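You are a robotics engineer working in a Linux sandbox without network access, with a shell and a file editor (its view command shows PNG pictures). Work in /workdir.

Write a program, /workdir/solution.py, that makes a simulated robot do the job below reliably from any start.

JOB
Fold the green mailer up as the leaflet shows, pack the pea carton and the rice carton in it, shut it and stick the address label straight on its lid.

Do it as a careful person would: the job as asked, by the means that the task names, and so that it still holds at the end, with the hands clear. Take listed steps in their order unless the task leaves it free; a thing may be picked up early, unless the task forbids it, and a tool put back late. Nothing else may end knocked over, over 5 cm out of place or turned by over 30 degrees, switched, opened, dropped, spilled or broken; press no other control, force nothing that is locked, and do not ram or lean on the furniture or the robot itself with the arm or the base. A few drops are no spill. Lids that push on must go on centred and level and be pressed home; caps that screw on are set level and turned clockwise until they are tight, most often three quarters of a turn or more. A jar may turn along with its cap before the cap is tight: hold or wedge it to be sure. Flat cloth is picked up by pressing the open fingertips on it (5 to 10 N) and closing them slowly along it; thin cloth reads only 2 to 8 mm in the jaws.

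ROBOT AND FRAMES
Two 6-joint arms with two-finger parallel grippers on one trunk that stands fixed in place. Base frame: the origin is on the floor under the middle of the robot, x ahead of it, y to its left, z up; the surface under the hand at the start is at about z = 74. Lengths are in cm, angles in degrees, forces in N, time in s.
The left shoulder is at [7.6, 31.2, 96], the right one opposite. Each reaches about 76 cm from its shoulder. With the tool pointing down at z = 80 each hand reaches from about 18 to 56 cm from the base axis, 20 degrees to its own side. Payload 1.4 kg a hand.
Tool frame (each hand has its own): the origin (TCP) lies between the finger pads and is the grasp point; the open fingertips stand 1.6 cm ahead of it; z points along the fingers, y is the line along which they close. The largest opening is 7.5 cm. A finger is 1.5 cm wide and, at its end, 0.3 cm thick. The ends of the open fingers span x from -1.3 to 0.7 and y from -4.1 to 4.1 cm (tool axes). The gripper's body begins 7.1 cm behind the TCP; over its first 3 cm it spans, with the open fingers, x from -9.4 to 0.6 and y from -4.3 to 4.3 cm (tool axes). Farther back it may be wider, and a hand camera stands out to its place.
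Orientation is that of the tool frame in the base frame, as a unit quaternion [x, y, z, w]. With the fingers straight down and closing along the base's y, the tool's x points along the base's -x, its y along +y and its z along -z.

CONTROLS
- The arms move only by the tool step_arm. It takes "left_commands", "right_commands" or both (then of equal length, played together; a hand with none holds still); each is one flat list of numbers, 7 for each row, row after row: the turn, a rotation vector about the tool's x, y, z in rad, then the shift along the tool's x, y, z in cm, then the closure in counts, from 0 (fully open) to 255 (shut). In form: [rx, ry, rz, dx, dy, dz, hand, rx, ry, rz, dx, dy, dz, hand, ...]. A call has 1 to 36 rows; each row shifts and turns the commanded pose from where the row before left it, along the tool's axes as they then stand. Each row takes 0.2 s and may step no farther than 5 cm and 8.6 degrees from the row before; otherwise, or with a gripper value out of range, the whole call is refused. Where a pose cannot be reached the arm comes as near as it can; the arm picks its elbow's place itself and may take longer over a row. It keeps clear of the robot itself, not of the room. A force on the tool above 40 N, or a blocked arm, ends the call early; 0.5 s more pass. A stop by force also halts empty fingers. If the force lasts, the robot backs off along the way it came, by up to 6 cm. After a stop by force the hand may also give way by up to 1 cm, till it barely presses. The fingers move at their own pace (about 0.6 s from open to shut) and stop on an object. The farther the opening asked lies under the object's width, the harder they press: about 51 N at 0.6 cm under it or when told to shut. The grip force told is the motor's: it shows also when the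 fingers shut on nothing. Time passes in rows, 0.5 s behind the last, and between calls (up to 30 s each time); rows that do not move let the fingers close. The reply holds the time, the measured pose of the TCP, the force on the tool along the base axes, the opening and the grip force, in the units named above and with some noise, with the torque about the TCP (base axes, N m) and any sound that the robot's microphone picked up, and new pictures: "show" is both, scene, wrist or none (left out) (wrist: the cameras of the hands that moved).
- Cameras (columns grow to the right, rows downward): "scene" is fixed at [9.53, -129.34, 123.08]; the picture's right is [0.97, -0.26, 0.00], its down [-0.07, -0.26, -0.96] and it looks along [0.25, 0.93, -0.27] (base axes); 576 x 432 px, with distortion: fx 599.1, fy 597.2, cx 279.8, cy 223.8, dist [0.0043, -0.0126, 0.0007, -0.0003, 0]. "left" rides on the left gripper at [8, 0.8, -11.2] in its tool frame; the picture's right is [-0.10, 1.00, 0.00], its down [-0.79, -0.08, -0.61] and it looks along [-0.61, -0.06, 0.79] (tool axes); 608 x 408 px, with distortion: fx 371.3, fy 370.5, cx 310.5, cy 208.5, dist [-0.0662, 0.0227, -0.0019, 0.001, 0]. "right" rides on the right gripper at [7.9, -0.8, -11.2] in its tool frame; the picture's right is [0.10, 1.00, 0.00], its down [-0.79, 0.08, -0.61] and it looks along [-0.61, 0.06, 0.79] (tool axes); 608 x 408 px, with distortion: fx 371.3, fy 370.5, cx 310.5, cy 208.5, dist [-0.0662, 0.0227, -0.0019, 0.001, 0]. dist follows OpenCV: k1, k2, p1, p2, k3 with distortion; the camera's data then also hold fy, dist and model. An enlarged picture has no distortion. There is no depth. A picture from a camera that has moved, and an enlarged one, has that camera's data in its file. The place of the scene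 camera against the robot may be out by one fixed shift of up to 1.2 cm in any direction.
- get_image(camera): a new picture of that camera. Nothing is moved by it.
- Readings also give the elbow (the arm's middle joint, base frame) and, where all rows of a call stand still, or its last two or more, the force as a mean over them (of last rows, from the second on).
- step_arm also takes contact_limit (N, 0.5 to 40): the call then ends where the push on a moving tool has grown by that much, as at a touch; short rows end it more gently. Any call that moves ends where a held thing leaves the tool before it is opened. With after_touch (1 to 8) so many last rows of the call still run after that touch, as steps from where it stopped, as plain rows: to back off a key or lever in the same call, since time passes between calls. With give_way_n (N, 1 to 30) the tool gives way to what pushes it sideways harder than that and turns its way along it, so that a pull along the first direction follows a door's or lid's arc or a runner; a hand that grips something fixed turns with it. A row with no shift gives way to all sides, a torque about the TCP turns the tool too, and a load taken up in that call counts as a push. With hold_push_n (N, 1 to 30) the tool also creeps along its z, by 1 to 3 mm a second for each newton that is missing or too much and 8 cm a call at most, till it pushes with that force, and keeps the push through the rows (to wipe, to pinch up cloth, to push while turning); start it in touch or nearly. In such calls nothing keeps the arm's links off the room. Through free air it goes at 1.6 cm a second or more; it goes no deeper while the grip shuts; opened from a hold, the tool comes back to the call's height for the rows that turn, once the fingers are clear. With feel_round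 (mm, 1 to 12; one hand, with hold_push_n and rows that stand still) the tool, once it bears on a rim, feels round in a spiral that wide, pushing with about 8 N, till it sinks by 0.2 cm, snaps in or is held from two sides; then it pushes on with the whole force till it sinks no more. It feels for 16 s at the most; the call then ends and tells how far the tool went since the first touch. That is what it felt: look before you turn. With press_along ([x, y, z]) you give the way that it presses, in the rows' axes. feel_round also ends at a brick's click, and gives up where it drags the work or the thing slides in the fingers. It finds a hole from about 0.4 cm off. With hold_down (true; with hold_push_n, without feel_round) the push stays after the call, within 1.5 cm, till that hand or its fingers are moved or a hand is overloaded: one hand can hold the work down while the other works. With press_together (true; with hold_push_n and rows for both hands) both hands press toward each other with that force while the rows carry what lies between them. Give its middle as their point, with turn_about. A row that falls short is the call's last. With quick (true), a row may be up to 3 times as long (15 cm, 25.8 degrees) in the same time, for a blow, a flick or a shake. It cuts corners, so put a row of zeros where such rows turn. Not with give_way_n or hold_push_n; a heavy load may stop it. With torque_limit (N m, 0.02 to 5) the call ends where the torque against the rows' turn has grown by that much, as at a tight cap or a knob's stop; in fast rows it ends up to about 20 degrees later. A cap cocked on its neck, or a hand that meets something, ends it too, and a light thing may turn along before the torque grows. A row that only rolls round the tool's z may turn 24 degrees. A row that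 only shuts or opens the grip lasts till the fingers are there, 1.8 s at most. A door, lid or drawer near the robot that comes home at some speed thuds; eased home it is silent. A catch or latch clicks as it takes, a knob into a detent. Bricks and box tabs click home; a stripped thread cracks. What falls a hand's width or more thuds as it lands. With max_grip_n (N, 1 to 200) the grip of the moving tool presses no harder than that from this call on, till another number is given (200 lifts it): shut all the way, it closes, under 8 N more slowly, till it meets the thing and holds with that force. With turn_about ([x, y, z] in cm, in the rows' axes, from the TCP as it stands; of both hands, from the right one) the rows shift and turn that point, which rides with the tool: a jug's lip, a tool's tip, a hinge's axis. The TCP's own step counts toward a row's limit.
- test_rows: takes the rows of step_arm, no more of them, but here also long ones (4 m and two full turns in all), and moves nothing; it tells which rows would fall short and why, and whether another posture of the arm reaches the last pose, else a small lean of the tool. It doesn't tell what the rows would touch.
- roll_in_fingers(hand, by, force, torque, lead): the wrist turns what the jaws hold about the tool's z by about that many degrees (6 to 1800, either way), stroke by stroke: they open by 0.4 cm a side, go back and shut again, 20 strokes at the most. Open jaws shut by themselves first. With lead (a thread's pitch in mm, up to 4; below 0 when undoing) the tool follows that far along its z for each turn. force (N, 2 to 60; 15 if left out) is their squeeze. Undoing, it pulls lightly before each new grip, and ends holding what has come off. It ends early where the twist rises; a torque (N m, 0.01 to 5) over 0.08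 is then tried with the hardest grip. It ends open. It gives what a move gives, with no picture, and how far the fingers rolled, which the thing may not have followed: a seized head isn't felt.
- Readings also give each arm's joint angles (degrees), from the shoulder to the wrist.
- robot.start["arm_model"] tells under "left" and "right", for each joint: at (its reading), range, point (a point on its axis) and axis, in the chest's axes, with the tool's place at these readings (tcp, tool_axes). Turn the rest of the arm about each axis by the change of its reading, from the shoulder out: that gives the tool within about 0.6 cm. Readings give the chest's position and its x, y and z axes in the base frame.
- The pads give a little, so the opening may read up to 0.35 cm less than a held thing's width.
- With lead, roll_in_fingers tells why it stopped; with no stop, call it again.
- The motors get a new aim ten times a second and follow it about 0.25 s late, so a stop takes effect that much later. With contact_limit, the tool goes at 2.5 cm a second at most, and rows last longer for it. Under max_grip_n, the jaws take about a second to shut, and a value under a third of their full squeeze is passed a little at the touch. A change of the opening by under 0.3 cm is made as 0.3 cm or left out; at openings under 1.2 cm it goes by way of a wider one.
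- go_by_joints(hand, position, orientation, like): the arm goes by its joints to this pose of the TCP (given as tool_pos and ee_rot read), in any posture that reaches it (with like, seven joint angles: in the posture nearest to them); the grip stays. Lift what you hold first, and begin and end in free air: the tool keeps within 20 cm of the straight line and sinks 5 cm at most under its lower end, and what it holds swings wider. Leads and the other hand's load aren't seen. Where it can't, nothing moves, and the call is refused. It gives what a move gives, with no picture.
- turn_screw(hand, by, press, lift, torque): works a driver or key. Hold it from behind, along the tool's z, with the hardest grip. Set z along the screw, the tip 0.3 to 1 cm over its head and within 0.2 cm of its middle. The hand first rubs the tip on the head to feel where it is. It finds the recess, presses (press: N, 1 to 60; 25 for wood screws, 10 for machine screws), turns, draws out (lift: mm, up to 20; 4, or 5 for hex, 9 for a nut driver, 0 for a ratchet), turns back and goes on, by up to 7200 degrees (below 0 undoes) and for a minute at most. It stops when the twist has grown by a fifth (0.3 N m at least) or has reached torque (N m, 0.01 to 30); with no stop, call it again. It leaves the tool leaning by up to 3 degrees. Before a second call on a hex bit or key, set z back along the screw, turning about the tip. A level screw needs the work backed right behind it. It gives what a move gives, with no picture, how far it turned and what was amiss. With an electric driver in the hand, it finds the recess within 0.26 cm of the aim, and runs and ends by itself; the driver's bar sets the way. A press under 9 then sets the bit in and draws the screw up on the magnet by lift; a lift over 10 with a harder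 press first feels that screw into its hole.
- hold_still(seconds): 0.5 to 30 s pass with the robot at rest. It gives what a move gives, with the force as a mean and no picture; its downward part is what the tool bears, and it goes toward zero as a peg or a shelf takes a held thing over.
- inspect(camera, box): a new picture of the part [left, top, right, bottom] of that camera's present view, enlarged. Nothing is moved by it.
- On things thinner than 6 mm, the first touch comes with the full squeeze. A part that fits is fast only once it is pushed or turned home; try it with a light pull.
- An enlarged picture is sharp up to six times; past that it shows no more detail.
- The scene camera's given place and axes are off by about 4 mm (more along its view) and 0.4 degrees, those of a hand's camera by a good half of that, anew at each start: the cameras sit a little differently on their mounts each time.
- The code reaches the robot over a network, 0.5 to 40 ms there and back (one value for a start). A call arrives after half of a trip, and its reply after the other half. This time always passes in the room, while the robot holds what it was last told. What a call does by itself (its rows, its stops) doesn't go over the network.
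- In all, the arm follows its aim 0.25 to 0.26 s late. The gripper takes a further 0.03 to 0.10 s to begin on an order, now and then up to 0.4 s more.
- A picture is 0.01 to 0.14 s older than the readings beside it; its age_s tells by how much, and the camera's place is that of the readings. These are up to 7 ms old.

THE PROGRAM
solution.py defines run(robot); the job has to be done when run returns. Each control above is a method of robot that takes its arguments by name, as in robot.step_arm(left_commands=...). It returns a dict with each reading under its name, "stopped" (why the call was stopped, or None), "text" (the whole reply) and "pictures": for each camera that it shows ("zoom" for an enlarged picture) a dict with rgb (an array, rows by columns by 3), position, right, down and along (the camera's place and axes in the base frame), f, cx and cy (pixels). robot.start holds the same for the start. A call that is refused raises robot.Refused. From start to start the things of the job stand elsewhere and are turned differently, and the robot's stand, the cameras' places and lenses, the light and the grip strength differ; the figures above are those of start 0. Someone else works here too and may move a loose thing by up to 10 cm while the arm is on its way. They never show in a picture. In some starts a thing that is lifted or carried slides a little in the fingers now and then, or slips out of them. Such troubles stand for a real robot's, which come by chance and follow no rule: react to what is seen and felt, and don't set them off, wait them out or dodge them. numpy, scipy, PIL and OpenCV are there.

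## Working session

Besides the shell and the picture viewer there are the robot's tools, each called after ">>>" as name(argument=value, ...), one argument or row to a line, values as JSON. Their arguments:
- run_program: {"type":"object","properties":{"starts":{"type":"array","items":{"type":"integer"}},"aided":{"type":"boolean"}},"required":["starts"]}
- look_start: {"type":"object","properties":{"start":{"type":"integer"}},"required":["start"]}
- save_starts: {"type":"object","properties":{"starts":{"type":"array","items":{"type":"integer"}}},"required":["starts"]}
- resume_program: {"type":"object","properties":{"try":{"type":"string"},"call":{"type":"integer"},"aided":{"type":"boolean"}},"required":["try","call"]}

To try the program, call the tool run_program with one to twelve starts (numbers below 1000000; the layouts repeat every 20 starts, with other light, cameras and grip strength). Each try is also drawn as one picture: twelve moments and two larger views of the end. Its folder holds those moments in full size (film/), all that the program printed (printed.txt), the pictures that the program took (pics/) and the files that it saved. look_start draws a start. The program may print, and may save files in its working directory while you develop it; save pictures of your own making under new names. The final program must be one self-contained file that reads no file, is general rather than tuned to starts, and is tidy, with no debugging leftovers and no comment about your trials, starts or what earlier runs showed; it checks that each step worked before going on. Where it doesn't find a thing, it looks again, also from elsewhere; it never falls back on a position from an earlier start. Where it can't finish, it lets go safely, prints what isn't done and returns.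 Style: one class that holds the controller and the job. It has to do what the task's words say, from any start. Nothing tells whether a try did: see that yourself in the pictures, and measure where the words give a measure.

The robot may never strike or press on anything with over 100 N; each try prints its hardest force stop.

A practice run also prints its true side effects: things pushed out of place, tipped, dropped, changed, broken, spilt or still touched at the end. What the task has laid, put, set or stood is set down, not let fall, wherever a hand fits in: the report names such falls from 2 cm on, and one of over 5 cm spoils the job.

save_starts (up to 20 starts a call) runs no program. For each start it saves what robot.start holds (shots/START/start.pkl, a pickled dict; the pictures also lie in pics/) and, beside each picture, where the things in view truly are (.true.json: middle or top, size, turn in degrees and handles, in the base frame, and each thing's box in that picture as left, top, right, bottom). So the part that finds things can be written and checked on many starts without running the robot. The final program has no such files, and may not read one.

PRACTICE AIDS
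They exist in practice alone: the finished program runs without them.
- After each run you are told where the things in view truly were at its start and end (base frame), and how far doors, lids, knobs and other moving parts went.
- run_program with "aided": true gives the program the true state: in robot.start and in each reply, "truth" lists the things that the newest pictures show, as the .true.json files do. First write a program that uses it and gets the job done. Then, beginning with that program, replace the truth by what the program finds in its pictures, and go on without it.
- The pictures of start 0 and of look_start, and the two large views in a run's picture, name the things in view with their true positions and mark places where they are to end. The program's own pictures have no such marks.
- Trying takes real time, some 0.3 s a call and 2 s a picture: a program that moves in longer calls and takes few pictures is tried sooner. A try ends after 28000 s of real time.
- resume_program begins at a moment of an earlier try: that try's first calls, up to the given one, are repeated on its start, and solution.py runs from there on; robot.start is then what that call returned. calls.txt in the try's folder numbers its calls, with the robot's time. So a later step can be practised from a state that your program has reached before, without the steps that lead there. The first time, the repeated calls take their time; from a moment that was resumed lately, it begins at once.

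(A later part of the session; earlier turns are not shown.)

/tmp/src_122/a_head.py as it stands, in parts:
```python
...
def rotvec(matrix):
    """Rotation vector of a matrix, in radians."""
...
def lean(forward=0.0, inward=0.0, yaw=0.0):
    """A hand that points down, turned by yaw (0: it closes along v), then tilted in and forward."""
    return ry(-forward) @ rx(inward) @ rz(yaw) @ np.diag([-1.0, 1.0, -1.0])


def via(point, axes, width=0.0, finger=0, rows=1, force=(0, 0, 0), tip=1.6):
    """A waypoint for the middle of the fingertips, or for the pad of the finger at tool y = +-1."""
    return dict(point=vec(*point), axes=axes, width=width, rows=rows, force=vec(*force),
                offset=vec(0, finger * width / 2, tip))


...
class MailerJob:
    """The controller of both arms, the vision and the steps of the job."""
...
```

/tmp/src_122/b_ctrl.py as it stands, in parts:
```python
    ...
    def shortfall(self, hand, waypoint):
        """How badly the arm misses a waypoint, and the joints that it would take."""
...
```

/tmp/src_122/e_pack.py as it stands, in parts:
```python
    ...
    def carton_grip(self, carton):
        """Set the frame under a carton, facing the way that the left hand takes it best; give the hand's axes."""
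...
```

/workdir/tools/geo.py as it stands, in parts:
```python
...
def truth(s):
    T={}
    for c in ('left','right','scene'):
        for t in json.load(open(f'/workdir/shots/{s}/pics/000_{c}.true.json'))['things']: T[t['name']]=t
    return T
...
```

```bash
cd /workdir; python3 - <<'E'
import cv2,numpy as np,json
d='runs/122_start302/pics/'
ns=[307,312,315,332,336,353,356,374,377,395,398,405]
ims=[]
for n in ns:
    im=cv2.imread(f'{d}{n}_left.png'); cv2.putText(im,str(n),(5,25),0,.8,(0,255,255),2); ims.append(cv2.resize(im,(456,306)))
    j=json.load(open(f'{d}{n}_left.json')); print(n,{k:j[k] for k in j if k in('position','along','right')})
cv2.imwrite('/tmp/a.jpg',np.vstack([np.hstack(ims[i:i+3]) for i in range(0,12,3)]))
E
```

```text
307 {'position': [36.79, 21.42, 105.36], 'right': [0.9928, 0.0779, 0.0904], 'along': [0.1193, -0.6332, -0.7647]}
312 {'position': [37.49, 22.93, 107.27], 'right': [0.1055, 0.9931, 0.0509], 'along': [0.7248, -0.0418, -0.6876]}
315 {'position': [61.96, 36.37, 87.0], 'right': [0.9646, -0.0971, 0.2455], 'along': [0.0117, -0.9133, -0.4073]}
332 {'position': [37.44, 23.24, 107.08], 'right': [0.1048, 0.9933, 0.0486], 'along': [0.7266, -0.0432, -0.6857]}
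336 {'position': [65.18, 35.52, 87.37], 'right': [0.9253, -0.1316, 0.3556], 'along': [0.0214, -0.9183, -0.3953]}
353 {'position': [40.42, 22.67, 107.32], 'right': [0.1101, 0.9929, 0.0446], 'along': [0.7344, -0.051, -0.6769]}
356 {'position': [64.86, 35.26, 86.96], 'right': [0.9331, -0.1479, 0.3277], 'along': [-0.0061, -0.9179, -0.3968]}
374 {'position': [39.52, 22.44, 107.27], 'right': [0.1089, 0.993, 0.0457], 'along': [0.7265, -0.0481, -0.6854]}
377 {'position': [63.95, 35.19, 86.27], 'right': [0.9502, -0.1679, 0.2625], 'along': [-0.0501, -0.9138, -0.4031]}
395 {'position': [38.34, 22.37, 107.22], 'right': [0.1092, 0.993, 0.0455], 'along': [0.7249, -0.0483, -0.6873]}
398 {'position': [64.24, 35.79, 87.45], 'right': [0.9454, -0.1221, 0.3024], 'along': [0.0101, -0.916, -0.4012]}
405 {'position': [36.42, 21.63, 104.99], 'right': [0.9952, 0.0779, 0.0592], 'along': [0.0949, -0.6192, -0.7795]}
```

View /tmp/a.jpg

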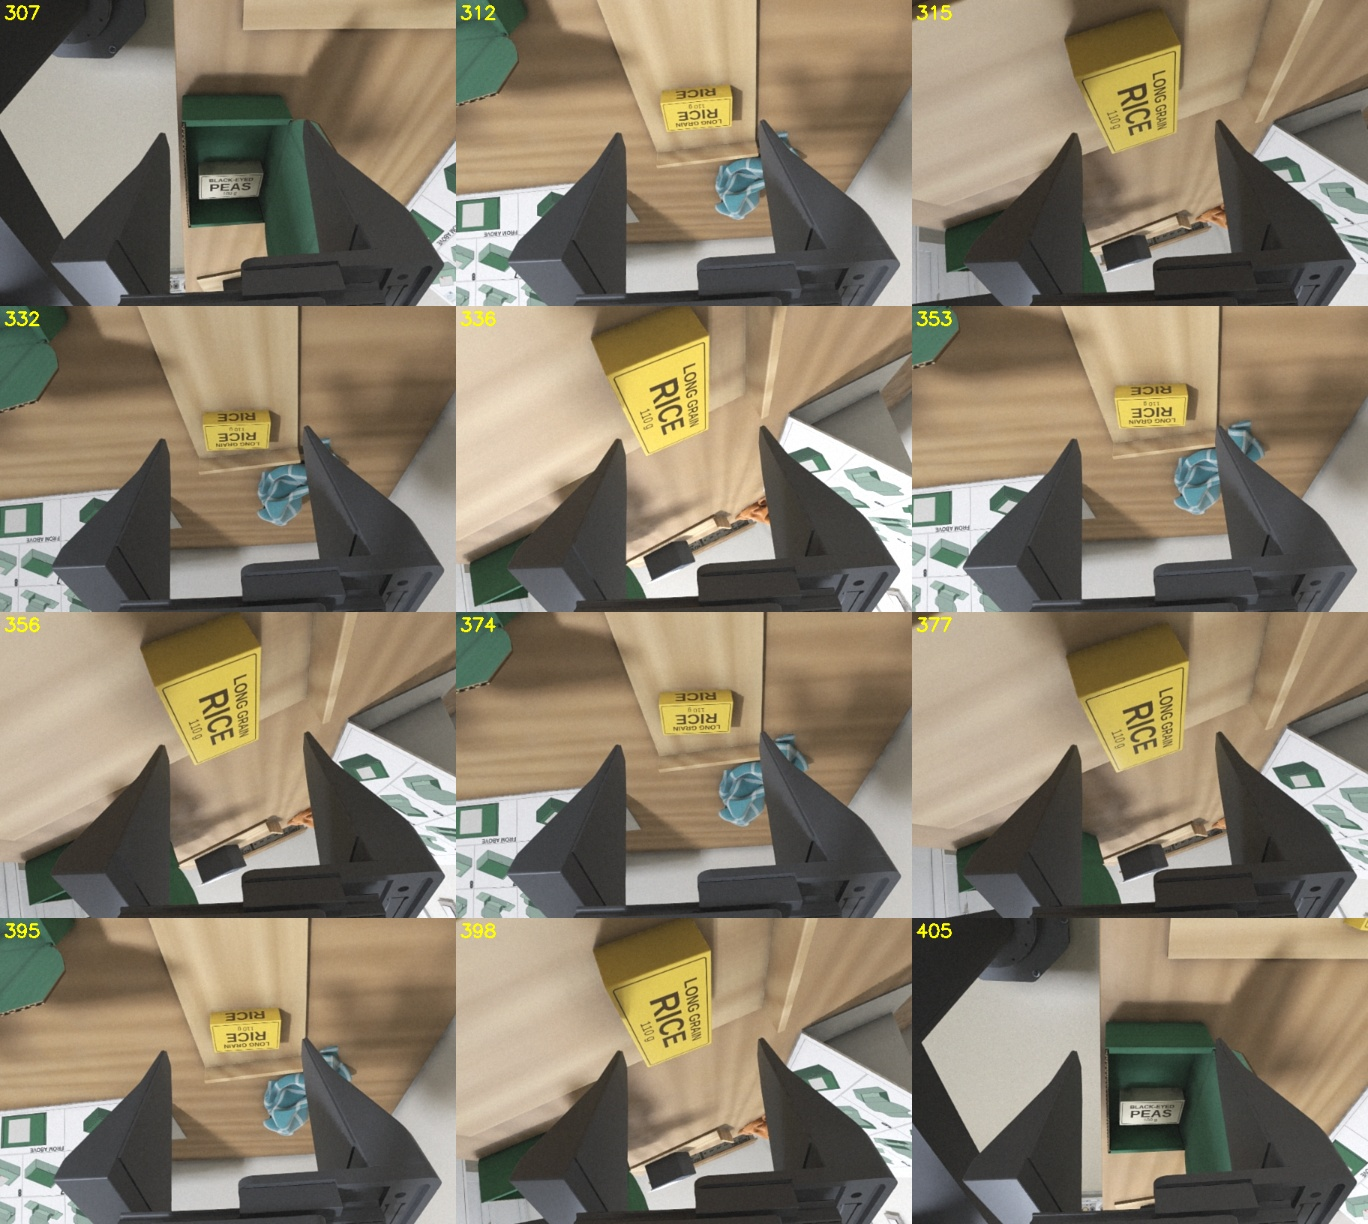

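```bash
cd /workdir; sed -n 1,38p src/a_head.py; sed -n 84,96p src/a_head.py; sed -n 175,200p src/a_head.py; cat tools/devtail.py; ls shots | head -30; python3 - <<'E'
import json,glob
for f in sorted(glob.glob('/workdir/shots/2/pics/*left*.true.json')+glob.glob('/workdir/shots/2/pics/*scene*.true.json')):
    t=json.load(open(f))
    for x in (t if isinstance(t,list) else t.get('things',t.values())):
        if 'board' in str(x) or 'carton' in str(x): print(x)
E
```

```text
"""Fold the green mailer up, pack the two cartons in it, shut it and stick the label on its lid.

Lengths are in cm, angles in degrees and forces in N. Most moves are given in the mailer's frame:
the origin lies on the table under the middle of its base, u points to the lid and v to the left.
They are written for the right hand and are mirrored for the left one.
"""
import re

import cv2
import numpy as np
from scipy.spatial.transform import Rotation

HANDS = ('left', 'right')
TABLE = 74.0
MIRROR = np.diag([1.0, -1.0, 1.0])

# The six joints: stiffness in N m/rad, the friction and the sag that a command has to lead by,
# and the most that they may turn in a row: in free air, and where the tip has to keep to its path.
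JOINTS = [0, 1, 3, 4, 5, 6]
STIFFNESS = np.array([70, 75, 80, 11, 11, 10.0])
FRICTION = np.radians([0.21, 0.6, 0.5, 0.32, 0.38, 0.32])
SAG = np.radians([0, 0.05, -0.22, 0, 0, 0])
PACE = np.radians([[8, 8, 9, 13, 13, 15], [5, 4, 5, 10, 10, 12]])
# With its elbow bent by less than this, an arm swings on for a while after a move.
STRETCHED = np.radians(60)

# The calibration: for each arm six joint zeros, its camera's mount and the tool's shift in the home
# posture; then the scene camera's pose. These are their spreads before anything is seen.
HOME = np.radians([0, 28, 82, 70, 90, 0])
SLOT = {'left': 0, 'right': 15, 'scene': 30}
SPREAD = np.array(2 * [0.6, 0.7, 0.8, 3, 1.8, 3, 0.2, 0.2, 0.2, 0.25, 0.25, 0.25, 0.15, 0.15, 0.15]
                  + [0.8, 0.8, 0.8, 0.4, 0.4, 0.4])

CARD_COLOUR = np.array([79.0, 117.0, 89.0])
CARTON = (9.5, 5.4, 2.8)
FEEDER_TOP = 8.4
LID_TOP = 5.6



def lean(forward=0.0, inward=0.0, yaw=0.0):
    """A hand that points down, turned by yaw (0: it closes along v), then tilted in and forward."""
    return ry(-forward) @ rx(inward) @ rz(yaw) @ np.diag([-1.0, 1.0, -1.0])


def via(point, axes, width=0.0, finger=0, rows=1, force=(0, 0, 0), tip=1.6):
    """A waypoint for the middle of the fingertips, or for the pad of the finger at tool y = +-1."""
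    return dict(point=vec(*point), axes=axes, width=width, rows=rows, force=vec(*force),
                offset=vec(0, finger * width / 2, tip))


class MailerJob:
    """The controller of both arms, the vision and the steps of the job."""

    def __init__(self, robot):
        self.robot = robot
        self.reading = robot.start
        self.chain = {hand: self.read_chain(hand) for hand in HANDS}
        self.calibration = np.zeros(len(SPREAD))
        self.covariance = np.diag(SPREAD ** 2)
        self.gain = {camera: np.ones(3) for camera in SLOT}
        self.scene = robot.start['pictures']['scene']
        self.mailer = dict(x=42.0, y=0.0, z=0.15, yaw=0.0)
        self.loose = {}
        self.found = {}
        self.edge = None
        self.carrying = None
        self.peeled = None
        self.flap_firmness = 1.0
        self.heard = ''
        self.work, self.other = 'right', 'left'
        self.set_frame(self.mailer)
        self.aim, self.sent, self.joints, self.lead, self.friction, self.last = {}, {}, {}, {}, {}, {}
        self.unsure = set()
        for hand in HANDS:
            self.restart(hand)

import pickle, time, traceback
np.set_printoptions(precision=2, suppress=True, linewidth=200)
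SHORT = {'front wall': 'front', 'back wall': 'back', 'tuck flap': 'flap', 'outer wall': 'wall', 'wall top': 'top', 'inner wall': 'inner', 'lid wing': 'wing'}
def abbr(n): return {'front': 'fw', 'back': 'bw', 'lid': 'lid', 'flap': 'tf'}.get(n) or ''.join(w[0] for w in n.replace('wing', 'G').split())
class Spy:
    def __init__(s, robot): s.r = robot; s.start = robot.start; s.Refused = robot.Refused; s.n = 0; s.T = {}; s.fresh = set(); s.take(robot.start); s.pic = None; s.trace = False
    def take(s, r):
        for t in r.get('truth') or []: s.T[t['name']] = t; s.fresh.add(t['name'])
    def __getattr__(s, name):
        def call(**k):
            if name == 'step_arm' and s.trace: k['show'] = 'scene'
            r = getattr(s.r, name)(**k); s.n += 1
            if name == 'step_arm' and s.trace: s.fresh = set(); s.take(r)
            elif name in ('get_image', 'inspect'): s.take(r); s.pic = list(r['pictures'].values())[0]
            else: s.fresh = set()
            if r.get('stopped'): s.log('   STOP', r['stopped'][:130])
            if name == 'test_rows': print('TEST', r['text'][:150], file=open('tests.txt', 'a'))
            return r
        return call
class Dev(MailerJob):
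    SNAP = set(); SPLIT = set(); TRACE = set(); told = {}
    def __init__(s, robot):
        s.snaps = []; s.logf = open('log.txt', 'w'); s.nrec = 0; s.depth = 0; s.stepname = 'survey'; s.last_views = []; s.t0 = time.time(); s.rec = open('rec.pkl', 'wb')
        spy = Spy(robot); spy.log = lambda *a: print(f'[{spy.n}]', *a, file=s.logf, flush=True); pickle.dump({k: v for k, v in robot.start.items() if k != 'truth'}, open('start.pkl', 'wb'))
        if 'left_tool_pos' not in robot.start or 'pictures' not in robot.start or 'scene' not in robot.start['pictures']:
            r = spy.hold_still(seconds=0.5); p = spy.get_image(camera='scene'); spy.start = dict(robot.start, **{k: v for k, v in r.items() if k not in ('pictures', 'arm_model')}); spy.start['pictures'] = p['pictures']
        super().__init__(spy)
    def log(s, *a): print(f'[{s.robot.n}]', *a, file=s.logf, flush=True)
    def truth(s):
        T = s.robot.T; o = {}
        if 'green mailer' not in T: return None
        m = T['green mailer']; o = dict(x=m['centre'][0], y=m['centre'][1], yaw=(m['yaw'] + 270) % 360 - 180, tilt=m.get('tilt', 0))
        for n, t in T.items():
            if 'now' in t and n.startswith('green mailer '):
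                k = n[13:]
                for a, b in SHORT.items(): k = k.replace(a, b)
                o[k] = t['now']; o[k + '?'] = n not in s.robot.fresh
        return o
    def angles(s):
        t = s.truth()
        return ' '.join(f"{abbr(k)}={t[k]:.0f}{'?' * t[k + '?']}" for k in PANELS if k in t and abs(t[k]) > 2.5) + f" | {t['x']} {t['y']} {t['yaw']:.0f}" if t else ''
    def view(s, camera, picture=None):
        v = super().view(camera, picture); p = picture or s.robot.pic; v['rgb'] = p['rgb']
        v['rec'] = dict(camera=camera, pic={k: x for k, x in p.items() if k != 'rgb'}, jpg=cv2.imencode('.jpg', p['rgb'][..., ::-1], [1, 96])[1], reading={k: x for k, x in s.reading.items() if k.startswith(('left_', 'right_'))}, force={h: s.aim[h]['force'] for h in HANDS})
        return v
    def record(s, what, views, **k):
        pickle.dump(dict(what=what, step=s.stepname, n=s.robot.n, views=[v['rec'] for v in views], T=dict(s.robot.T), truth=s.truth(), cal=s.calibration, cov=s.covariance, gain=dict(s.gain), **k), s.rec); s.rec.flush()
    def see_mailer(s, views, angles, *a, **k):
        before = dict(s.mailer); s.record('mailer', views, angles=angles, a=a, k=k, before=before); ok = super().see_mailer(views, angles, *a, **k); t = s.truth(); m = s.mailer
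        e = f"err {m['x'] - t['x']:.2f} {m['y'] - t['y']:.2f} {m['yaw'] - t['yaw']:.1f}" if t else f"at {m['x']:.1f} {m['y']:.1f} {m['yaw']:.1f}"
        s.log('LOOK', ok, e, ' '.join(f"{abbr(n)}={m.get(n, 0):.0f}" for n in [*angles, 'base']), '|| true', s.angles())
        if not k.get('learn'): s.shot(views[-1]['rgb'], s.stepname)
        return ok
    def see_thing(s, views, kind, guess, *a):
        r = super().see_thing(views, kind, guess, *a); s.record('thing', views, kind=kind, guess=guess, a=a); s.thing(kind, r); return r
    def thing(s, kind, r):
        t = s.robot.T.get({'label': 'address label'}.get(kind, kind + ' carton'))
        if r and t:
            c = vec(r['x'], r['y'], TABLE + r['z']) + (kind == 'label') * (rz(r['yaw']) @ ry(r.get('pitch', 0)) @ vec(1.55, 0, 0))
            s.log('THING', kind, 'err', c - t['centre'], round((r['yaw'] - t['yaw'] - 90 * (kind == 'label') + 90) % 180 - 90, 1), 'true', t['centre'], t['yaw'], t.get('tilt'), {k: round(r[k], 1) for k in ('pitch', 'roll', 'bend') if k in r})
        else: s.log('THING', kind, r and {k: round(float(x), 1) for k, x in r.items()}, t and t['centre'])
    def fit(s, views, kind, state, free, learn=False):
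        r = super().fit(views, kind, state, free, learn)
        if 'pitch' in free: s.record('held', views, kind=kind, guess=state, free=free); s.thing(kind, r[0]); s.log('  doubt', {k: round(x, 2) for k, x in r[1].items()}, r[2]); s.shot(views[0 if kind == 'label' else 1]['rgb'], 'held')
        return r
    def find_table_edge(s, views): x = super().find_table_edge(views); s.record('edge', views); s.log('EDGE', x); return x
    def news(s):
        t = s.truth(); o = []
        if not t: return ''
        for k, v in t.items():
            if k[-1] != '?' and abs(v - s.told.get(k, 0)) >= (0.3 if k in 'xy' else 2 if k == 'yaw' else 4): s.told[k] = v; o.append(f"{k if k in ('x', 'y', 'yaw', 'tilt') else abbr(k)}={v:.{int(k in 'xy')}f}")
        for k in ('pea carton', 'rice carton', 'address label', 'label feeder'):
            c = s.robot.T.get(k, {}).get('centre')
            if c and np.linalg.norm(vec(*c) - s.told.setdefault(k, c)) > 0.6: s.told[k] = c; o.append(f"{k[:4]}{c}{s.robot.T[k]['yaw']}/{s.robot.T[k].get('tilt', '')}")
        return '>> ' + ' '.join(o) if o else ''
    def move(s, work=(), other=(), tag=None, **k):
        fr = traceback.extract_stack(limit=3); outer = tag is None; tag = tag or (fr[-2].name if fr[-2].name not in ('both', 'press') else fr[-3].name + '.' + fr[-2].name)
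        s.robot.trace = tag not in ('park.both',) and (s.TRACE is True or s.stepname.split()[0] in s.TRACE)
        if outer and tag in s.SPLIT and not any(h in k for h in HANDS):
            for i in range(max(len(work), len(other))): s.move(work[i:i + 1], other[i:i + 1], tag=tag, **k); s.snap(tag)
            return
        try: super().move(work, other, **k)
        finally:
            hs = [h for h in HANDS if k.get(h) or (work and h == s.work) or (other and h == s.other)]
            def one(h):
                want = s.local(h, s.aim[h]['place'] + s.aim[h]['axes'] @ s.aim[h]['offset']); F = s.local(h, s.origin + s.reading[h + '_wrist_force'])
                return f"{h[0].upper()}{np.round(s.tip(h), 1)} d{np.round(s.tip(h) - want, 1)} F{np.round(F).astype(int)} w{s.width(h):.2f}g{s.reading[h + '_grasp_force']:.0f} a{np.degrees(np.linalg.norm(rotvec(s.pose(h)[1] @ s.aim[h]['axes'].T))):.0f}"
            extra = [l[:110] for l in s.reading['text'].split('\n') if any(w in l for w in ('reach', 'short', 'heard', 'stopped', 'thud'))]
            s.log(' ', tag, *[one(h) for h in hs], *extra, s.news())
            if tag in s.SNAP: s.snap(tag)
    def snap(s, tag, size=20, camera='scene'):
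        if camera == 'scene': s.zoom(s.origin + s.axes @ vec(0, 0, 5), size)
        else: s.robot.get_image(camera=camera)
        s.shot(s.robot.pic['rgb'], tag); n = s.news(); n and s.log('    ', n)
    def shot(s, im, tag):
        im = cv2.resize(im, (384, 280), interpolation=cv2.INTER_AREA); im = (255 * (im / 255.) ** 0.75).astype('u1'); cv2.putText(im, f'{s.robot.n} {tag}', (5, 18), 0, 0.6, (255, 255, 0), 2)
        s.snaps.append(im); k = (len(s.snaps) - 1) // 20; ims = s.snaps[20 * k:]; ims = ims + [im * 0] * (-len(ims) % 5)
        cv2.imwrite(f'sheet{k}.jpg', np.vstack([np.hstack(ims[i:i + 5]) for i in range(0, len(ims), 5)])[..., ::-1])
    def state(s): return dict(calibration=s.calibration.round(3).tolist(), spread=s.covariance.round(5).tolist(), gain={k: v.round(3).tolist() for k, v in s.gain.items()}, mailer={k: round(float(v), 2) for k, v in s.mailer.items()}, found={n: {k: round(float(v), 2) for k, v in f.items()} for n, f in s.found.items()}, edge=s.edge, work=s.work)
    def restore(s, d):
        s.calibration = vec(*d['calibration']); s.covariance = np.array(d['spread']) + 1e-4 * np.eye(len(SPREAD)); s.gain = {k: vec(*v) for k, v in d['gain'].items()}; s.mailer = d['mailer']; s.found = d['found']; s.edge = d['edge']; s.use(d['work']); s.set_frame(s.mailer)
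        for h in HANDS: s.restart(h)
        s.resync()
    def succeeds(s, step, arguments, attempt):
        s.stepname = step.__name__ + ''.join(' ' + str(a)[0] for a in arguments[:1]); k = [(b, c) for a, b, c, d in MailerJob.steps(s)].index((step, arguments))
        if attempt == 0 and k == 0: s.log('CAL', s.calibration, '\n sd', np.sqrt(np.diag(s.covariance)))
        pickle.dump(dict(n=s.robot.n, k=k, attempt=attempt, state=s.state()), open(f'state{k}_{attempt}.pkl', 'wb')); s.log('STEP', k, s.stepname, attempt, 't', s.reading['clock'], 'real', round(time.time() - s.t0))
        try: ok = step(*arguments, attempt)
        except (RuntimeError, s.robot.Refused) as e:
            s.log('RAISED', str(e)[:200]); s.snap('raised'); ok = False; s.retreat(); s.look()
        s.log('DONE' if ok else 'FAILED', s.stepname, s.angles())
        if not ok: print('FAILED', s.stepname, attempt, s.robot.n)
        return ok
    FIRST, LAST, TRIES = 0, 99, 9
    def steps(s): return [(a, b, c, min(d, s.TRIES + 2 * (b == s.place_blank))) for a, b, c, d in super().steps()[s.FIRST:s.LAST + 1]]
0
1
10
11
12
13
14
15
16
17
18
19
2
3
4
5
6
7
8
9
{'name': 'pea carton', 'centre': [51.5, 21.0, 76.3], 'size': [9.5, 5.4, 2.8], 'yaw': -82.0, 'tilt': 0, 'foot_top_z': [74.9, 77.7], 'box': [100, 193, 181, 245]}
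{'name': 'rice carton', 'centre': [62.4, 22.0, 76.3], 'size': [9.5, 5.4, 2.8], 'yaw': -89.0, 'tilt': 0, 'foot_top_z': [74.9, 77.7]}
{'name': 'pea carton', 'centre': [51.5, 21.0, 76.3], 'size': [9.5, 5.4, 2.8], 'yaw': -82.0, 'tilt': 0, 'foot_top_z': [74.9, 77.7], 'box': [176, 201, 219, 229]}
{'name': 'rice carton', 'centre': [62.4, 22.0, 76.3], 'size': [9.5, 5.4, 2.8], 'yaw': -89.0, 'tilt': 0, 'foot_top_z': [74.9, 77.7], 'box': [222, 195, 261, 220]}
```

```bash
cd /workdir; sed -n 1,50p src/d_fold.py; cat tools/dry2.py | head -70; grep -h "STEP [89] pack\|pick_carton" runs/120_start222/log.txt runs/120_start232/log.txt runs/120_start252/log.txt | cut -c1-220
```

```text
    # ------------------------------------------------------------------ getting ready

    def survey(self):
        """Calibrate arms and cameras on the flat blank, and find the table's edge and the other things."""
        views = [self.view(camera, self.robot.start['pictures'][camera]) for camera in SLOT]
        self.mailer = self.locate(views, self.mailer, 24, 180)
        self.resync()
        seen = 0
        for point, axes in (((-6, -16, 21), lean(0, 0, 0)), ((1, -17, 17), lean(28, 12, -50)),
                            ((-3, -17, 14), lean(8, 20, -10)), ((-2, -16, 15), lean(22, 0, 50)),
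                            ((1, -19, 13), lean(0, 22, 95)), ((-7, -19, 21), lean(0, 0, 90))):
            self.set_frame(dict(x=np.clip(self.mailer['x'], 38, 44), y=np.clip(self.mailer['y'], -8, 8), yaw=0))
            self.both([via(point, axes, 7.5), via(point, axes, 7.5, rows=2)])
            views = [self.view(camera) for camera in SLOT]
            seen += self.see_mailer(views, {}, learn=True) or self.see_mailer(views, {}, 24, 180, learn=True)
        if seen < 3:
            raise RuntimeError('the blank is not to be seen')
        self.edge = self.find_table_edge([self.view(hand) for hand in HANDS])
        for kind in ('pea', 'rice', 'label'):
            self.find(kind)

    def room(self, x):
        """The least and the greatest y of the blank at which the hands pass the boards and the feeder."""
        pea, rice, label = (self.found[kind] for kind in ('pea', 'rice', 'label'))
        goods = dict(x=(pea['x'] + rice['x']) / 2, y=(pea['y'] + rice['y']) / 2,
                     yaw=np.degrees(np.arctan2(rice['y'] - pea['y'], rice['x'] - pea['x'])))

        def limit(side, thing, outline, sweep):
            points = face(outline)[1] @ rz(thing['yaw']).T + (thing['x'] - x, thing['y'], 0)
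            return side * np.min(side * points[:, 1] - np.interp(points[:, 0], *sweep))

        return (max(limit(-1, label, FEEDER_BOARD, SWEEP_LOW), limit(-1, label, FEEDER, SWEEP_HIGH)),
                min(limit(1, goods, GOODS_BOARD, SWEEP_LOW), limit(1, goods, GOODS_LIP, SWEEP_MIDDLE)))

    def work_place(self):
        """Where the blank has to lie: in reach, between the two boards, with room for a finger in front."""
        overhang = 9 if self.mailer.get('front', 0) < 40 else 7.5
        x = max(38.5, self.edge + (14.7 if self.edge < 28.6 else overhang))
        right, left = self.room(x)
        margin = min(1.8, (left - right) / 2)
        y = min(max(0, right + margin), left - margin)
        # The front and the back wall need less room at the sides, but both hands near the middle.
        return x, y if self.mailer.get('back', 0) > 70 else max(y, min(-9.5, left + 0.8))

    def has_room(self, slack):
        """Whether the blank lies near enough to its place for the hands to pass on both sides."""
        y, (right, left) = self.work_place()[1], self.room(self.mailer['x'])
        return np.clip(right + 0.5, y - 4, y - slack) < self.mailer['y'] < np.clip(left - 0.5, y + slack, y + 4)

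    def drag(self, x, y):
"""dry2.py layout [first last]: offline run of src/ with a kinematic robot and crude pictures"""
import sys,pickle,glob,types,os,time; sys.path.insert(0,'/workdir/tools')
import numpy as np, cv2
from body import *
from geo import truth,XE
from scipy.spatial import cKDTree
from blank import clouds
m=types.ModuleType('sol'); exec(''.join(open(f).read() for f in sorted(glob.glob('/workdir/src/[a-e]_*.py')))+open('/workdir/tools/devtail.py').read(),m.__dict__)
OLD={'front':'fw','back':'bw','lid':'lid','flap':'tf',**{f'{s} {a}':s[0]+b for s in ('left','right') for a,b in (('front ear','fe'),('back ear','be'),('wall','ow'),('top','wt'),('inner','iw'),('wing','lw'))}}
class Dry:
    class Refused(Exception): pass
    def __init__(s,k):
        s.start=pickle.load(open(f'/workdir/shots/{k}/start.pkl','rb')); s.start.pop('truth',0); T=truth(k); s.xe=XE[k]; s.worst={}; s.t=0
        f=lambda t,d:dict(x=t['centre'][0],y=t['centre'][1],z=t['centre'][2]-74,yaw=t['yaw']+d)
        s.box=dict(f(T['green mailer'],90),z=0.15); s.th={'pea':f(T['pea carton'],0),'rice':f(T['rice carton'],0),'label':f(T['address label'],90)}; l=s.th['label']; l['x']-=1.55*m.cosd(l['yaw']); l['y']-=1.55*m.sind(l['yaw'])
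        s.A={h:Arm(s.start,h) for h in ('left','right')}; s.q={h:a.q0 for h,a in s.A.items()}; s.w={h:7.5 for h in s.A}; s.held=None
        s.c={h:(np.array(s.start[h+'_tool_pos']),Rot.from_quat(s.start[h+'_ee_rot']).as_matrix()) for h in s.A}; s.c0=dict(s.c); s.real=dict(s.c); s.rq=dict(s.q)
        s.fing={h:cv2.morphologyEx((s.start['pictures'][h]['rgb'].astype(int)@[1,0,-1]<22).astype('u1')&(s.start['pictures'][h]['rgb'].astype(int)@[-1,1,0]<9)&(s.start['pictures'][h]['rgb'].max(-1)<115)&(np.arange(408)[:,None]>150),cv2.MORPH_OPEN,np.ones((5,5),'u1'))>0 for h in s.A}
    def reply(s):
        import traceback; fn={f.name for f in traceback.extract_stack(limit=9)}; r=dict(s.start,text='heard: click'*('lock_side' in fn),stopped=None,clock=s.t)
        for h in s.A:
            c=s.real[h]; r[h+'_tool_pos']=c[0]; r[h+'_ee_rot']=Rot.from_matrix(c[1]).as_quat(); r[h+'_grasp_force']=0; r[h+'_width']=5.4 if s.held and s.held[0]!='label' and h=='left' else max(s.w[h],0.85 if fn&{'roll_side','fold_wing'} else 0.26); r[h+'_joint angles']=np.insert(np.degrees(s.rq[h]),2,0)
        return r
    def render(s,p,h=None):
        j=s.job; K=np.array([[p['f'],0,p['cx']],[0,p['f'],p['cy']],[0,0,1]]); H,W=p['rgb'].shape[:2]; v=dict(lens=K,place=np.array(p['position']),pivot=np.array(p['position']),axes=np.array([p['right'],p['down'],p['along']]).T,light=np.zeros((H,W)))
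        im=np.zeros((H,W,3),'u1')+np.array([150,140,125],'u1'); im[j.silhouette(v,[(np.eye(3),np.array([x,y,74]),m.face(m.rectangle(0,10,0,10))) for x in s.xe+np.arange(0,70,10) for y in range(-70,70,10) if ([x,y,74]-v['place'])@v['axes'][:,2]>12])>0]=(160,128,95)
        b=s.box if j.stepname=='survey' or j.stepname=='place_blank' and j.mailer['x']!=j.work_place()[0] and not getattr(s,'dragged',0) else j.mailer
        if getattr(s,'slid',0): s.slid=0; s.pos=None
        if b is j.mailer: s.dragged=1; s.box.update(getattr(s,'pos',None) or {k:b[k] for k in ('x','y','yaw')}); s.pos={k:s.box[k] for k in ('x','y','yaw')}
        im[j.silhouette(v,j.faces('mailer',dict(b,**getattr(s,'pos',{}))))>0]=(79,117,89)
        for k,c in (('pea',(205,195,170)),('rice',(200,165,60)),('label',(230,230,230))): im[j.silhouette(v,j.faces(k,s.th[k]))>0]=c
        if h and s.w[h]>7: im[s.fing[h]]=60
        return dict({k:x for k,x in p.items() if k not in('dist','fy')},rgb=im)
    def get_image(s,camera):
        p=dict(s.start['pictures'][camera])
        if camera!='scene':
            (p0,R0),(p1,R1)=s.c0[camera],s.real[camera]; Q=R1@R0.T; p.update(position=p1+Q@(p['position']-p0),**{k:Q@p[k] for k in ('right','down','along')})
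        return dict(pictures={camera:s.render(p,camera if camera!='scene' else None)})
    def inspect(s,camera,box):
        p=dict(s.start['pictures']['scene']); k=576/(box[2]-box[0]); p.update(f=p['f']*k,cx=(p['cx']-box[0])*k,cy=(p['cy']-box[1])*k); return dict(pictures={'zoom':s.render(p)})
    def test_rows(s,**k): return dict(text='')
    def hold_still(s,seconds): s.t+=seconds; return s.reply()
    def go_by_joints(s,hand,position,orientation,like): s.c[hand]=(np.array(position),Rot.from_quat(orientation).as_matrix()); s.t+=1; return s.reply()
    def note(s,key,v,lim,txt):
        if v<lim and v<s.worst.get(key,(1e9,))[0]: s.worst[key]=(v,txt)
    def step_arm(s,left_commands=None,right_commands=None,**k):
        rows={h:np.reshape(v,(-1,7)) for h,v in (('left',left_commands),('right',right_commands)) if v}; n=len(next(iter(rows.values()))); s.t+=0.2*n+0.5; j=s.job
        for i in range(n):
            for h,v in rows.items():
                assert np.linalg.norm(v[i,3:6])<=5 and np.linalg.norm(v[i,:3])<=0.15 and 0<=v[i,6]<=255
                p,R=s.c[h]; s.c[h]=(p+R@v[i,3:6],R@Rot.from_rotvec(v[i,:3]).as_matrix()); s.w[h]=7.5*(1-v[i,6]/255); q=s.q[h]
                s.q[h],e,mm=s.A[h].ik(*s.c[h],q); s.note(h+' ik',-e,-0.15,f'r{i}'); s.note(h+' joint',mm.min(),1.2,f'j{mm.argmin()+1} r{i}'); d=np.degrees(abs(s.q[h]-q)); s.note(h+' speed',-d.max(),-17,f'j{d.argmax()+1} r{i}')
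            if i%2 and i<n-1: continue
            S={h:spheres(s.A[h],s.q[h],s.w[h],h) for h in s.A}
            g=gap(*[{k:v for k,v in S[h].items() if k in('wrist','m5','m4','fore')} for h in S]); s.note('arms',g[0],3,g[1]+f' r{i}')
            for h in rows: g=boxgap(S[h],np.array([5,0,82.5]),np.eye(3),np.array([12,45,2.5]),('upper','fore')); s.note(h+' platform',g[0],1.2,g[1]+f' r{i}')
        for h in rows: s.rq[h]=j.joints[h]-j.zeros(h); s.real[h]=j.forward(h,s.rq[h])[:2]
        if s.held and s.w[s.held[1]]>0.5: s.held=None
        for k,t in s.th.items():
            h='right' if k=='label' else 'left'; p,R=s.real[h]; o=np.array([t['x'],t['y'],74+t['z']]); Q=m.rz(t['yaw'])@m.ry(t.get('pitch',0))@m.rx(t.get('roll',0))
            if s.held and s.held[0]==k:
                o=p+R@s.held[2]; t['yaw'],t['pitch'],t['roll']=Rot.from_matrix(R@s.held[3]).as_euler('ZYX',degrees=True); t.update(x=o[0],y=o[1],z=o[2]-74)
            elif not s.held and h in rows and s.w[h]<0.1 and np.linalg.norm(p-o)<5 and j.stepname in('pack '+k[0],'stick_label'*(k=='label')): s.held=(k,h,R.T@(o-p),R.T@Q)
        return s.reply()
class Job(m.Dev):
    k=0
    def command(s,hand,goal):
        r=super().command(hand,goal); d=s.robot.r; d.gw[hand]=goal['width']; s.k+=1; p,R=s.forward(hand,s.joints[hand])[:2]
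        d.note(hand+' short',-np.linalg.norm(p+s.shift(hand)-goal['place']),-0.5,'cm'); d.note(hand+' turn',-np.degrees(np.linalg.norm(m.rotvec(R@goal['axes'].T))),-3,'deg')
        if s.k%3==0:
[291] STEP 8 pack p 0 t 623.5 real 1249
[295]   pick_carton L[-1.6 -0.1  7. ] d[-0.1 -0.1 -0. ] F[ 0 -2  2] w7.49g0 a0 
[297]   pick_carton L[-1.  -0.1  2. ] d[ 0.  -0.1  0. ] F[-1  2  2] w7.49g0 a0 
[298]   pick_carton L[-0.9  0.   1.8] d[ 0.1  0.  -0.2] F[ 1 -1  2] w5.38g21 a0 
[299]   pick_carton L[-2.   0.1 10.1] d[-0.   0.1 -0.4] F[ 1  3 -3] w5.38g21 a1 
[312] STEP 9 pack r 0 t 657.6 real 1307
[317]   pick_carton L[-1.5  0.1  7.4] d[0.  0.1 0.4] F[ 0 -2  0] w7.46g0 a0 
[320]   pick_carton L[-0.9 -0.1  2.8] d[ 0.1 -0.1  0.8] F[-1  4  4] w7.46g0 a0 
[321]   pick_carton L[-0.8 -0.1  2.6] d[ 0.2 -0.1  0.6] F[ 0 -2  4] w5.85g25 a1 
[322]   pick_carton L[-2.2  0.6  8.7] d[-0.2  0.6 -1.8] F[ 2 -8 -3] w5.72g25 a2 
[243] STEP 8 pack p 0 t 521.0 real 1043
[247]   pick_carton L[-1.5  0.   7. ] d[-0.  0.  0.] F[-1  0  3] w7.50g0 a0 
[249]   pick_carton L[-1.1  0.   2.1] d[-0.1  0.   0.1] F[0 2 1] w7.50g0 a0 
[250]   pick_carton L[-1.   0.2  1.8] d[ 0.   0.2 -0.2] F[0 3 1] w5.38g23 a0 
[251]   pick_carton L[-2.   0.  10.1] d[-0.   0.  -0.4] F[ 1  1 -3] w5.38g24 a0 
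[263] STEP 9 pack r 0 t 553.3 real 1108
[267]   pick_carton L[-1.5 -0.2  6.5] d[ 0.  -0.2 -0.5] F[-1  4  0] w7.50g0 a1 
[270]   pick_carton L[-0.8  0.1  2.5] d[0.2 0.1 0.5] F[-1  6  4] w7.50g0 a0 
[271]   pick_carton L[-0.8  0.   2.3] d[0.2 0.  0.3] F[ 0 -4  3] w5.78g22 a0 
[272]   pick_carton L[-1.9  0.  11.1] d[0.1 0.  0.6] F[  2 -10  -1] w5.58g21 a1 
[251] STEP 8 pack p 0 t 536.9 real 1048
[255]   pick_carton L[-1.5  0.1  7. ] d[-0.   0.1  0. ] F[0 0 2] w7.49g0 a0 
[257]   pick_carton L[-1.  0.  2.] d[-0.  0.  0.] F[-1  4  2] w7.49g0 a0 
[258]   pick_carton L[-1.   0.1  1.8] d[ 0.   0.1 -0.2] F[-1  1  1] w5.38g23 a1 
[259]   pick_carton L[-1.9  0.1 10. ] d[ 0.1  0.1 -0.5] F[ 1  4 -3] w5.38g22 a1 
[271] STEP 9 pack r 0 t 569.5 real 1111
[275]   pick_carton L[-1.5 -0.2  6.6] d[ 0.  -0.2 -0.4] F[-2  5 -1] w7.49g0 a1 
[278]   pick_carton L[-1.   0.   2.5] d[-0.   0.   0.5] F[-1  0  4] w7.49g0 a0 
[279]   pick_carton L[-1.   0.1  2.4] d[-0.   0.1  0.4] F[ 2 -8  2] w5.80g21 a0 
[280]   pick_carton L[-1.9 -0.2 10.4] d[ 0.1 -0.2 -0.1] F[ 1  6 -1] w5.64g23 a0 
```

```bash
cd /workdir; grep -n "GOODS_\|^HOLDING\|^ASIDE\|^PARK" src/a_head.py; cat > /tmp/rolls.py <<'E'
import sys,pickle,glob,types; sys.path.insert(0,'/workdir/tools')
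import numpy as np
from geo import truth
m=types.ModuleType('sol'); exec(''.join(open(f).read() for f in sorted(glob.glob('/workdir/src/[a-e]_*.py'))),m.__dict__)
for k in range(20):
    R=types.SimpleNamespace(start=pickle.load(open(f'/workdir/shots/{k}/start.pkl','rb'))); j=m.MailerJob(R); T=truth(k); o=[]
    for n in ('pea','rice'):
        t=T[n+' carton']; c=dict(x=t['centre'][0],y=t['centre'][1],z=2.3,yaw=t['yaw'])
        ax=j.carton_grip(c); roll=np.degrees(m.rotvec(ax@m.lean(30).T))[0]
        a=j.shortfall('left',m.via((-1,0,2),ax,tip=0)); b=j.shortfall('left',m.via((-1,0,2),m.lean(30),tip=0))
        o.append(f"{n} {c['x']:.0f},{c['y']:.0f},{c['yaw']:.0f} roll {roll:.0f} miss {a[0]:.1f} miss0 {b[0]:.1f} elbow {np.degrees(a[1][2]):.0f} j5 {np.degrees(a[1][4]):.0f}")
    print(k,' | '.join(o))
E
python3 /tmp/rolls.py
```

```text
157:GOODS_BOARD, GOODS_LIP = rectangle(-16, 16, -8.5, 8.5), rectangle(15, 16, -8.5, 8.5)
169:PARK = via((-3, -19, 19), lean(8, 5, 80), 7.5)
170:ASIDE = via((-4, -25, 17), lean(10, 16, 75), 7.5)
172:HOLDING = lean(18, 24, 80)
0 pea 38,31,-78 roll 0 miss 0.0 miss0 0.0 elbow 123 j5 60 | rice 49,32,-85 roll 0 miss 0.0 miss0 0.0 elbow 85 j5 60
1 pea 40,32,-87 roll 0 miss 0.0 miss0 0.0 elbow 113 j5 120 | rice 51,32,-94 roll 0 miss 0.0 miss0 0.0 elbow 81 j5 120
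2 pea 52,21,-82 roll 0 miss 0.0 miss0 0.0 elbow 84 j5 61 | rice 62,22,-89 roll -12 miss 0.0 miss0 2.4 elbow 48 j5 61
3 pea 46,40,-172 roll 0 miss 0.0 miss0 0.0 elbow 121 j5 87 | rice 47,29,-179 roll 0 miss 0.0 miss0 0.0 elbow 122 j5 92
4 pea 47,38,165 roll 0 miss 0.0 miss0 0.0 elbow 118 j5 76 | rice 43,27,158 roll 0 miss 0.0 miss0 0.0 elbow 131 j5 80
5 pea 39,36,-95 roll 0 miss 0.0 miss0 0.0 elbow 122 j5 120 | rice 50,34,-102 roll 0 miss 0.0 miss0 0.0 elbow 92 j5 119
6 pea 44,50,-154 roll 0 miss 0.0 miss0 0.0 elbow 117 j5 89 | rice 48,40,-161 roll 0 miss 0.0 miss0 0.0 elbow 115 j5 93
7 pea 41,38,138 roll 0 miss 0.0 miss0 0.0 elbow 124 j5 63 | rice 33,31,131 roll 0 miss 0.0 miss0 0.0 elbow 147 j5 64
8 pea 43,40,82 roll 0 miss 0.0 miss0 0.0 elbow 111 j5 119 | rice 32,42,75 roll 0 miss 0.0 miss0 0.0 elbow 142 j5 116
9 pea 38,37,162 roll 0 miss 0.0 miss0 0.0 elbow 140 j5 73 | rice 34,27,155 roll 0 miss 0.0 miss0 0.0 elbow 153 j5 79
10 pea 38,34,-84 roll 0 miss 0.0 miss0 0.0 elbow 119 j5 120 | rice 49,35,-91 roll 0 miss 0.0 miss0 0.0 elbow 89 j5 120
11 pea 48,36,-155 roll 0 miss 0.0 miss0 0.0 elbow 118 j5 100 | rice 52,26,-162 roll 0 miss 0.0 miss0 0.0 elbow 106 j5 103
12 pea 52,29,-85 roll 0 miss 0.0 miss0 0.0 elbow 77 j5 60 | rice 63,29,-92 roll 16 miss 0.0 miss0 3.4 elbow 50 j5 121
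13 pea 46,50,139 roll 0 miss 0.0 miss0 0.0 elbow 91 j5 61 | rice 39,42,132 roll 0 miss 0.0 miss0 0.0 elbow 121 j5 61
14 pea 40,57,157 roll 0 miss 0.0 miss0 0.0 elbow 101 j5 62 | rice 35,47,150 roll 0 miss 0.0 miss0 0.0 elbow 128 j5 62
15 pea 42,26,-85 roll 0 miss 0.0 miss0 0.0 elbow 113 j5 60 | rice 53,26,-92 roll 0 miss 0.0 miss0 0.0 elbow 71 j5 60
16 pea 47,26,-91 roll 0 miss 0.0 miss0 0.0 elbow 94 j5 60 | rice 58,26,-98 roll 4 miss 0.0 miss0 0.0 elbow 52 j5 120
17 pea 38,25,-81 roll 0 miss 0.0 miss0 0.0 elbow 126 j5 60 | rice 49,26,-88 roll 0 miss 0.0 miss0 0.0 elbow 88 j5 60
18 pea 41,46,170 roll 0 miss 0.0 miss0 0.0 elbow 124 j5 71 | rice 38,36,163 roll 0 miss 0.0 miss0 0.0 elbow 140 j5 75
19 pea 39,53,-167 roll 0 miss 0.0 miss0 0.0 elbow 122 j5 78 | rice 41,42,-174 roll 0 miss 0.0 miss0 0.0 elbow 132 j5 82
```

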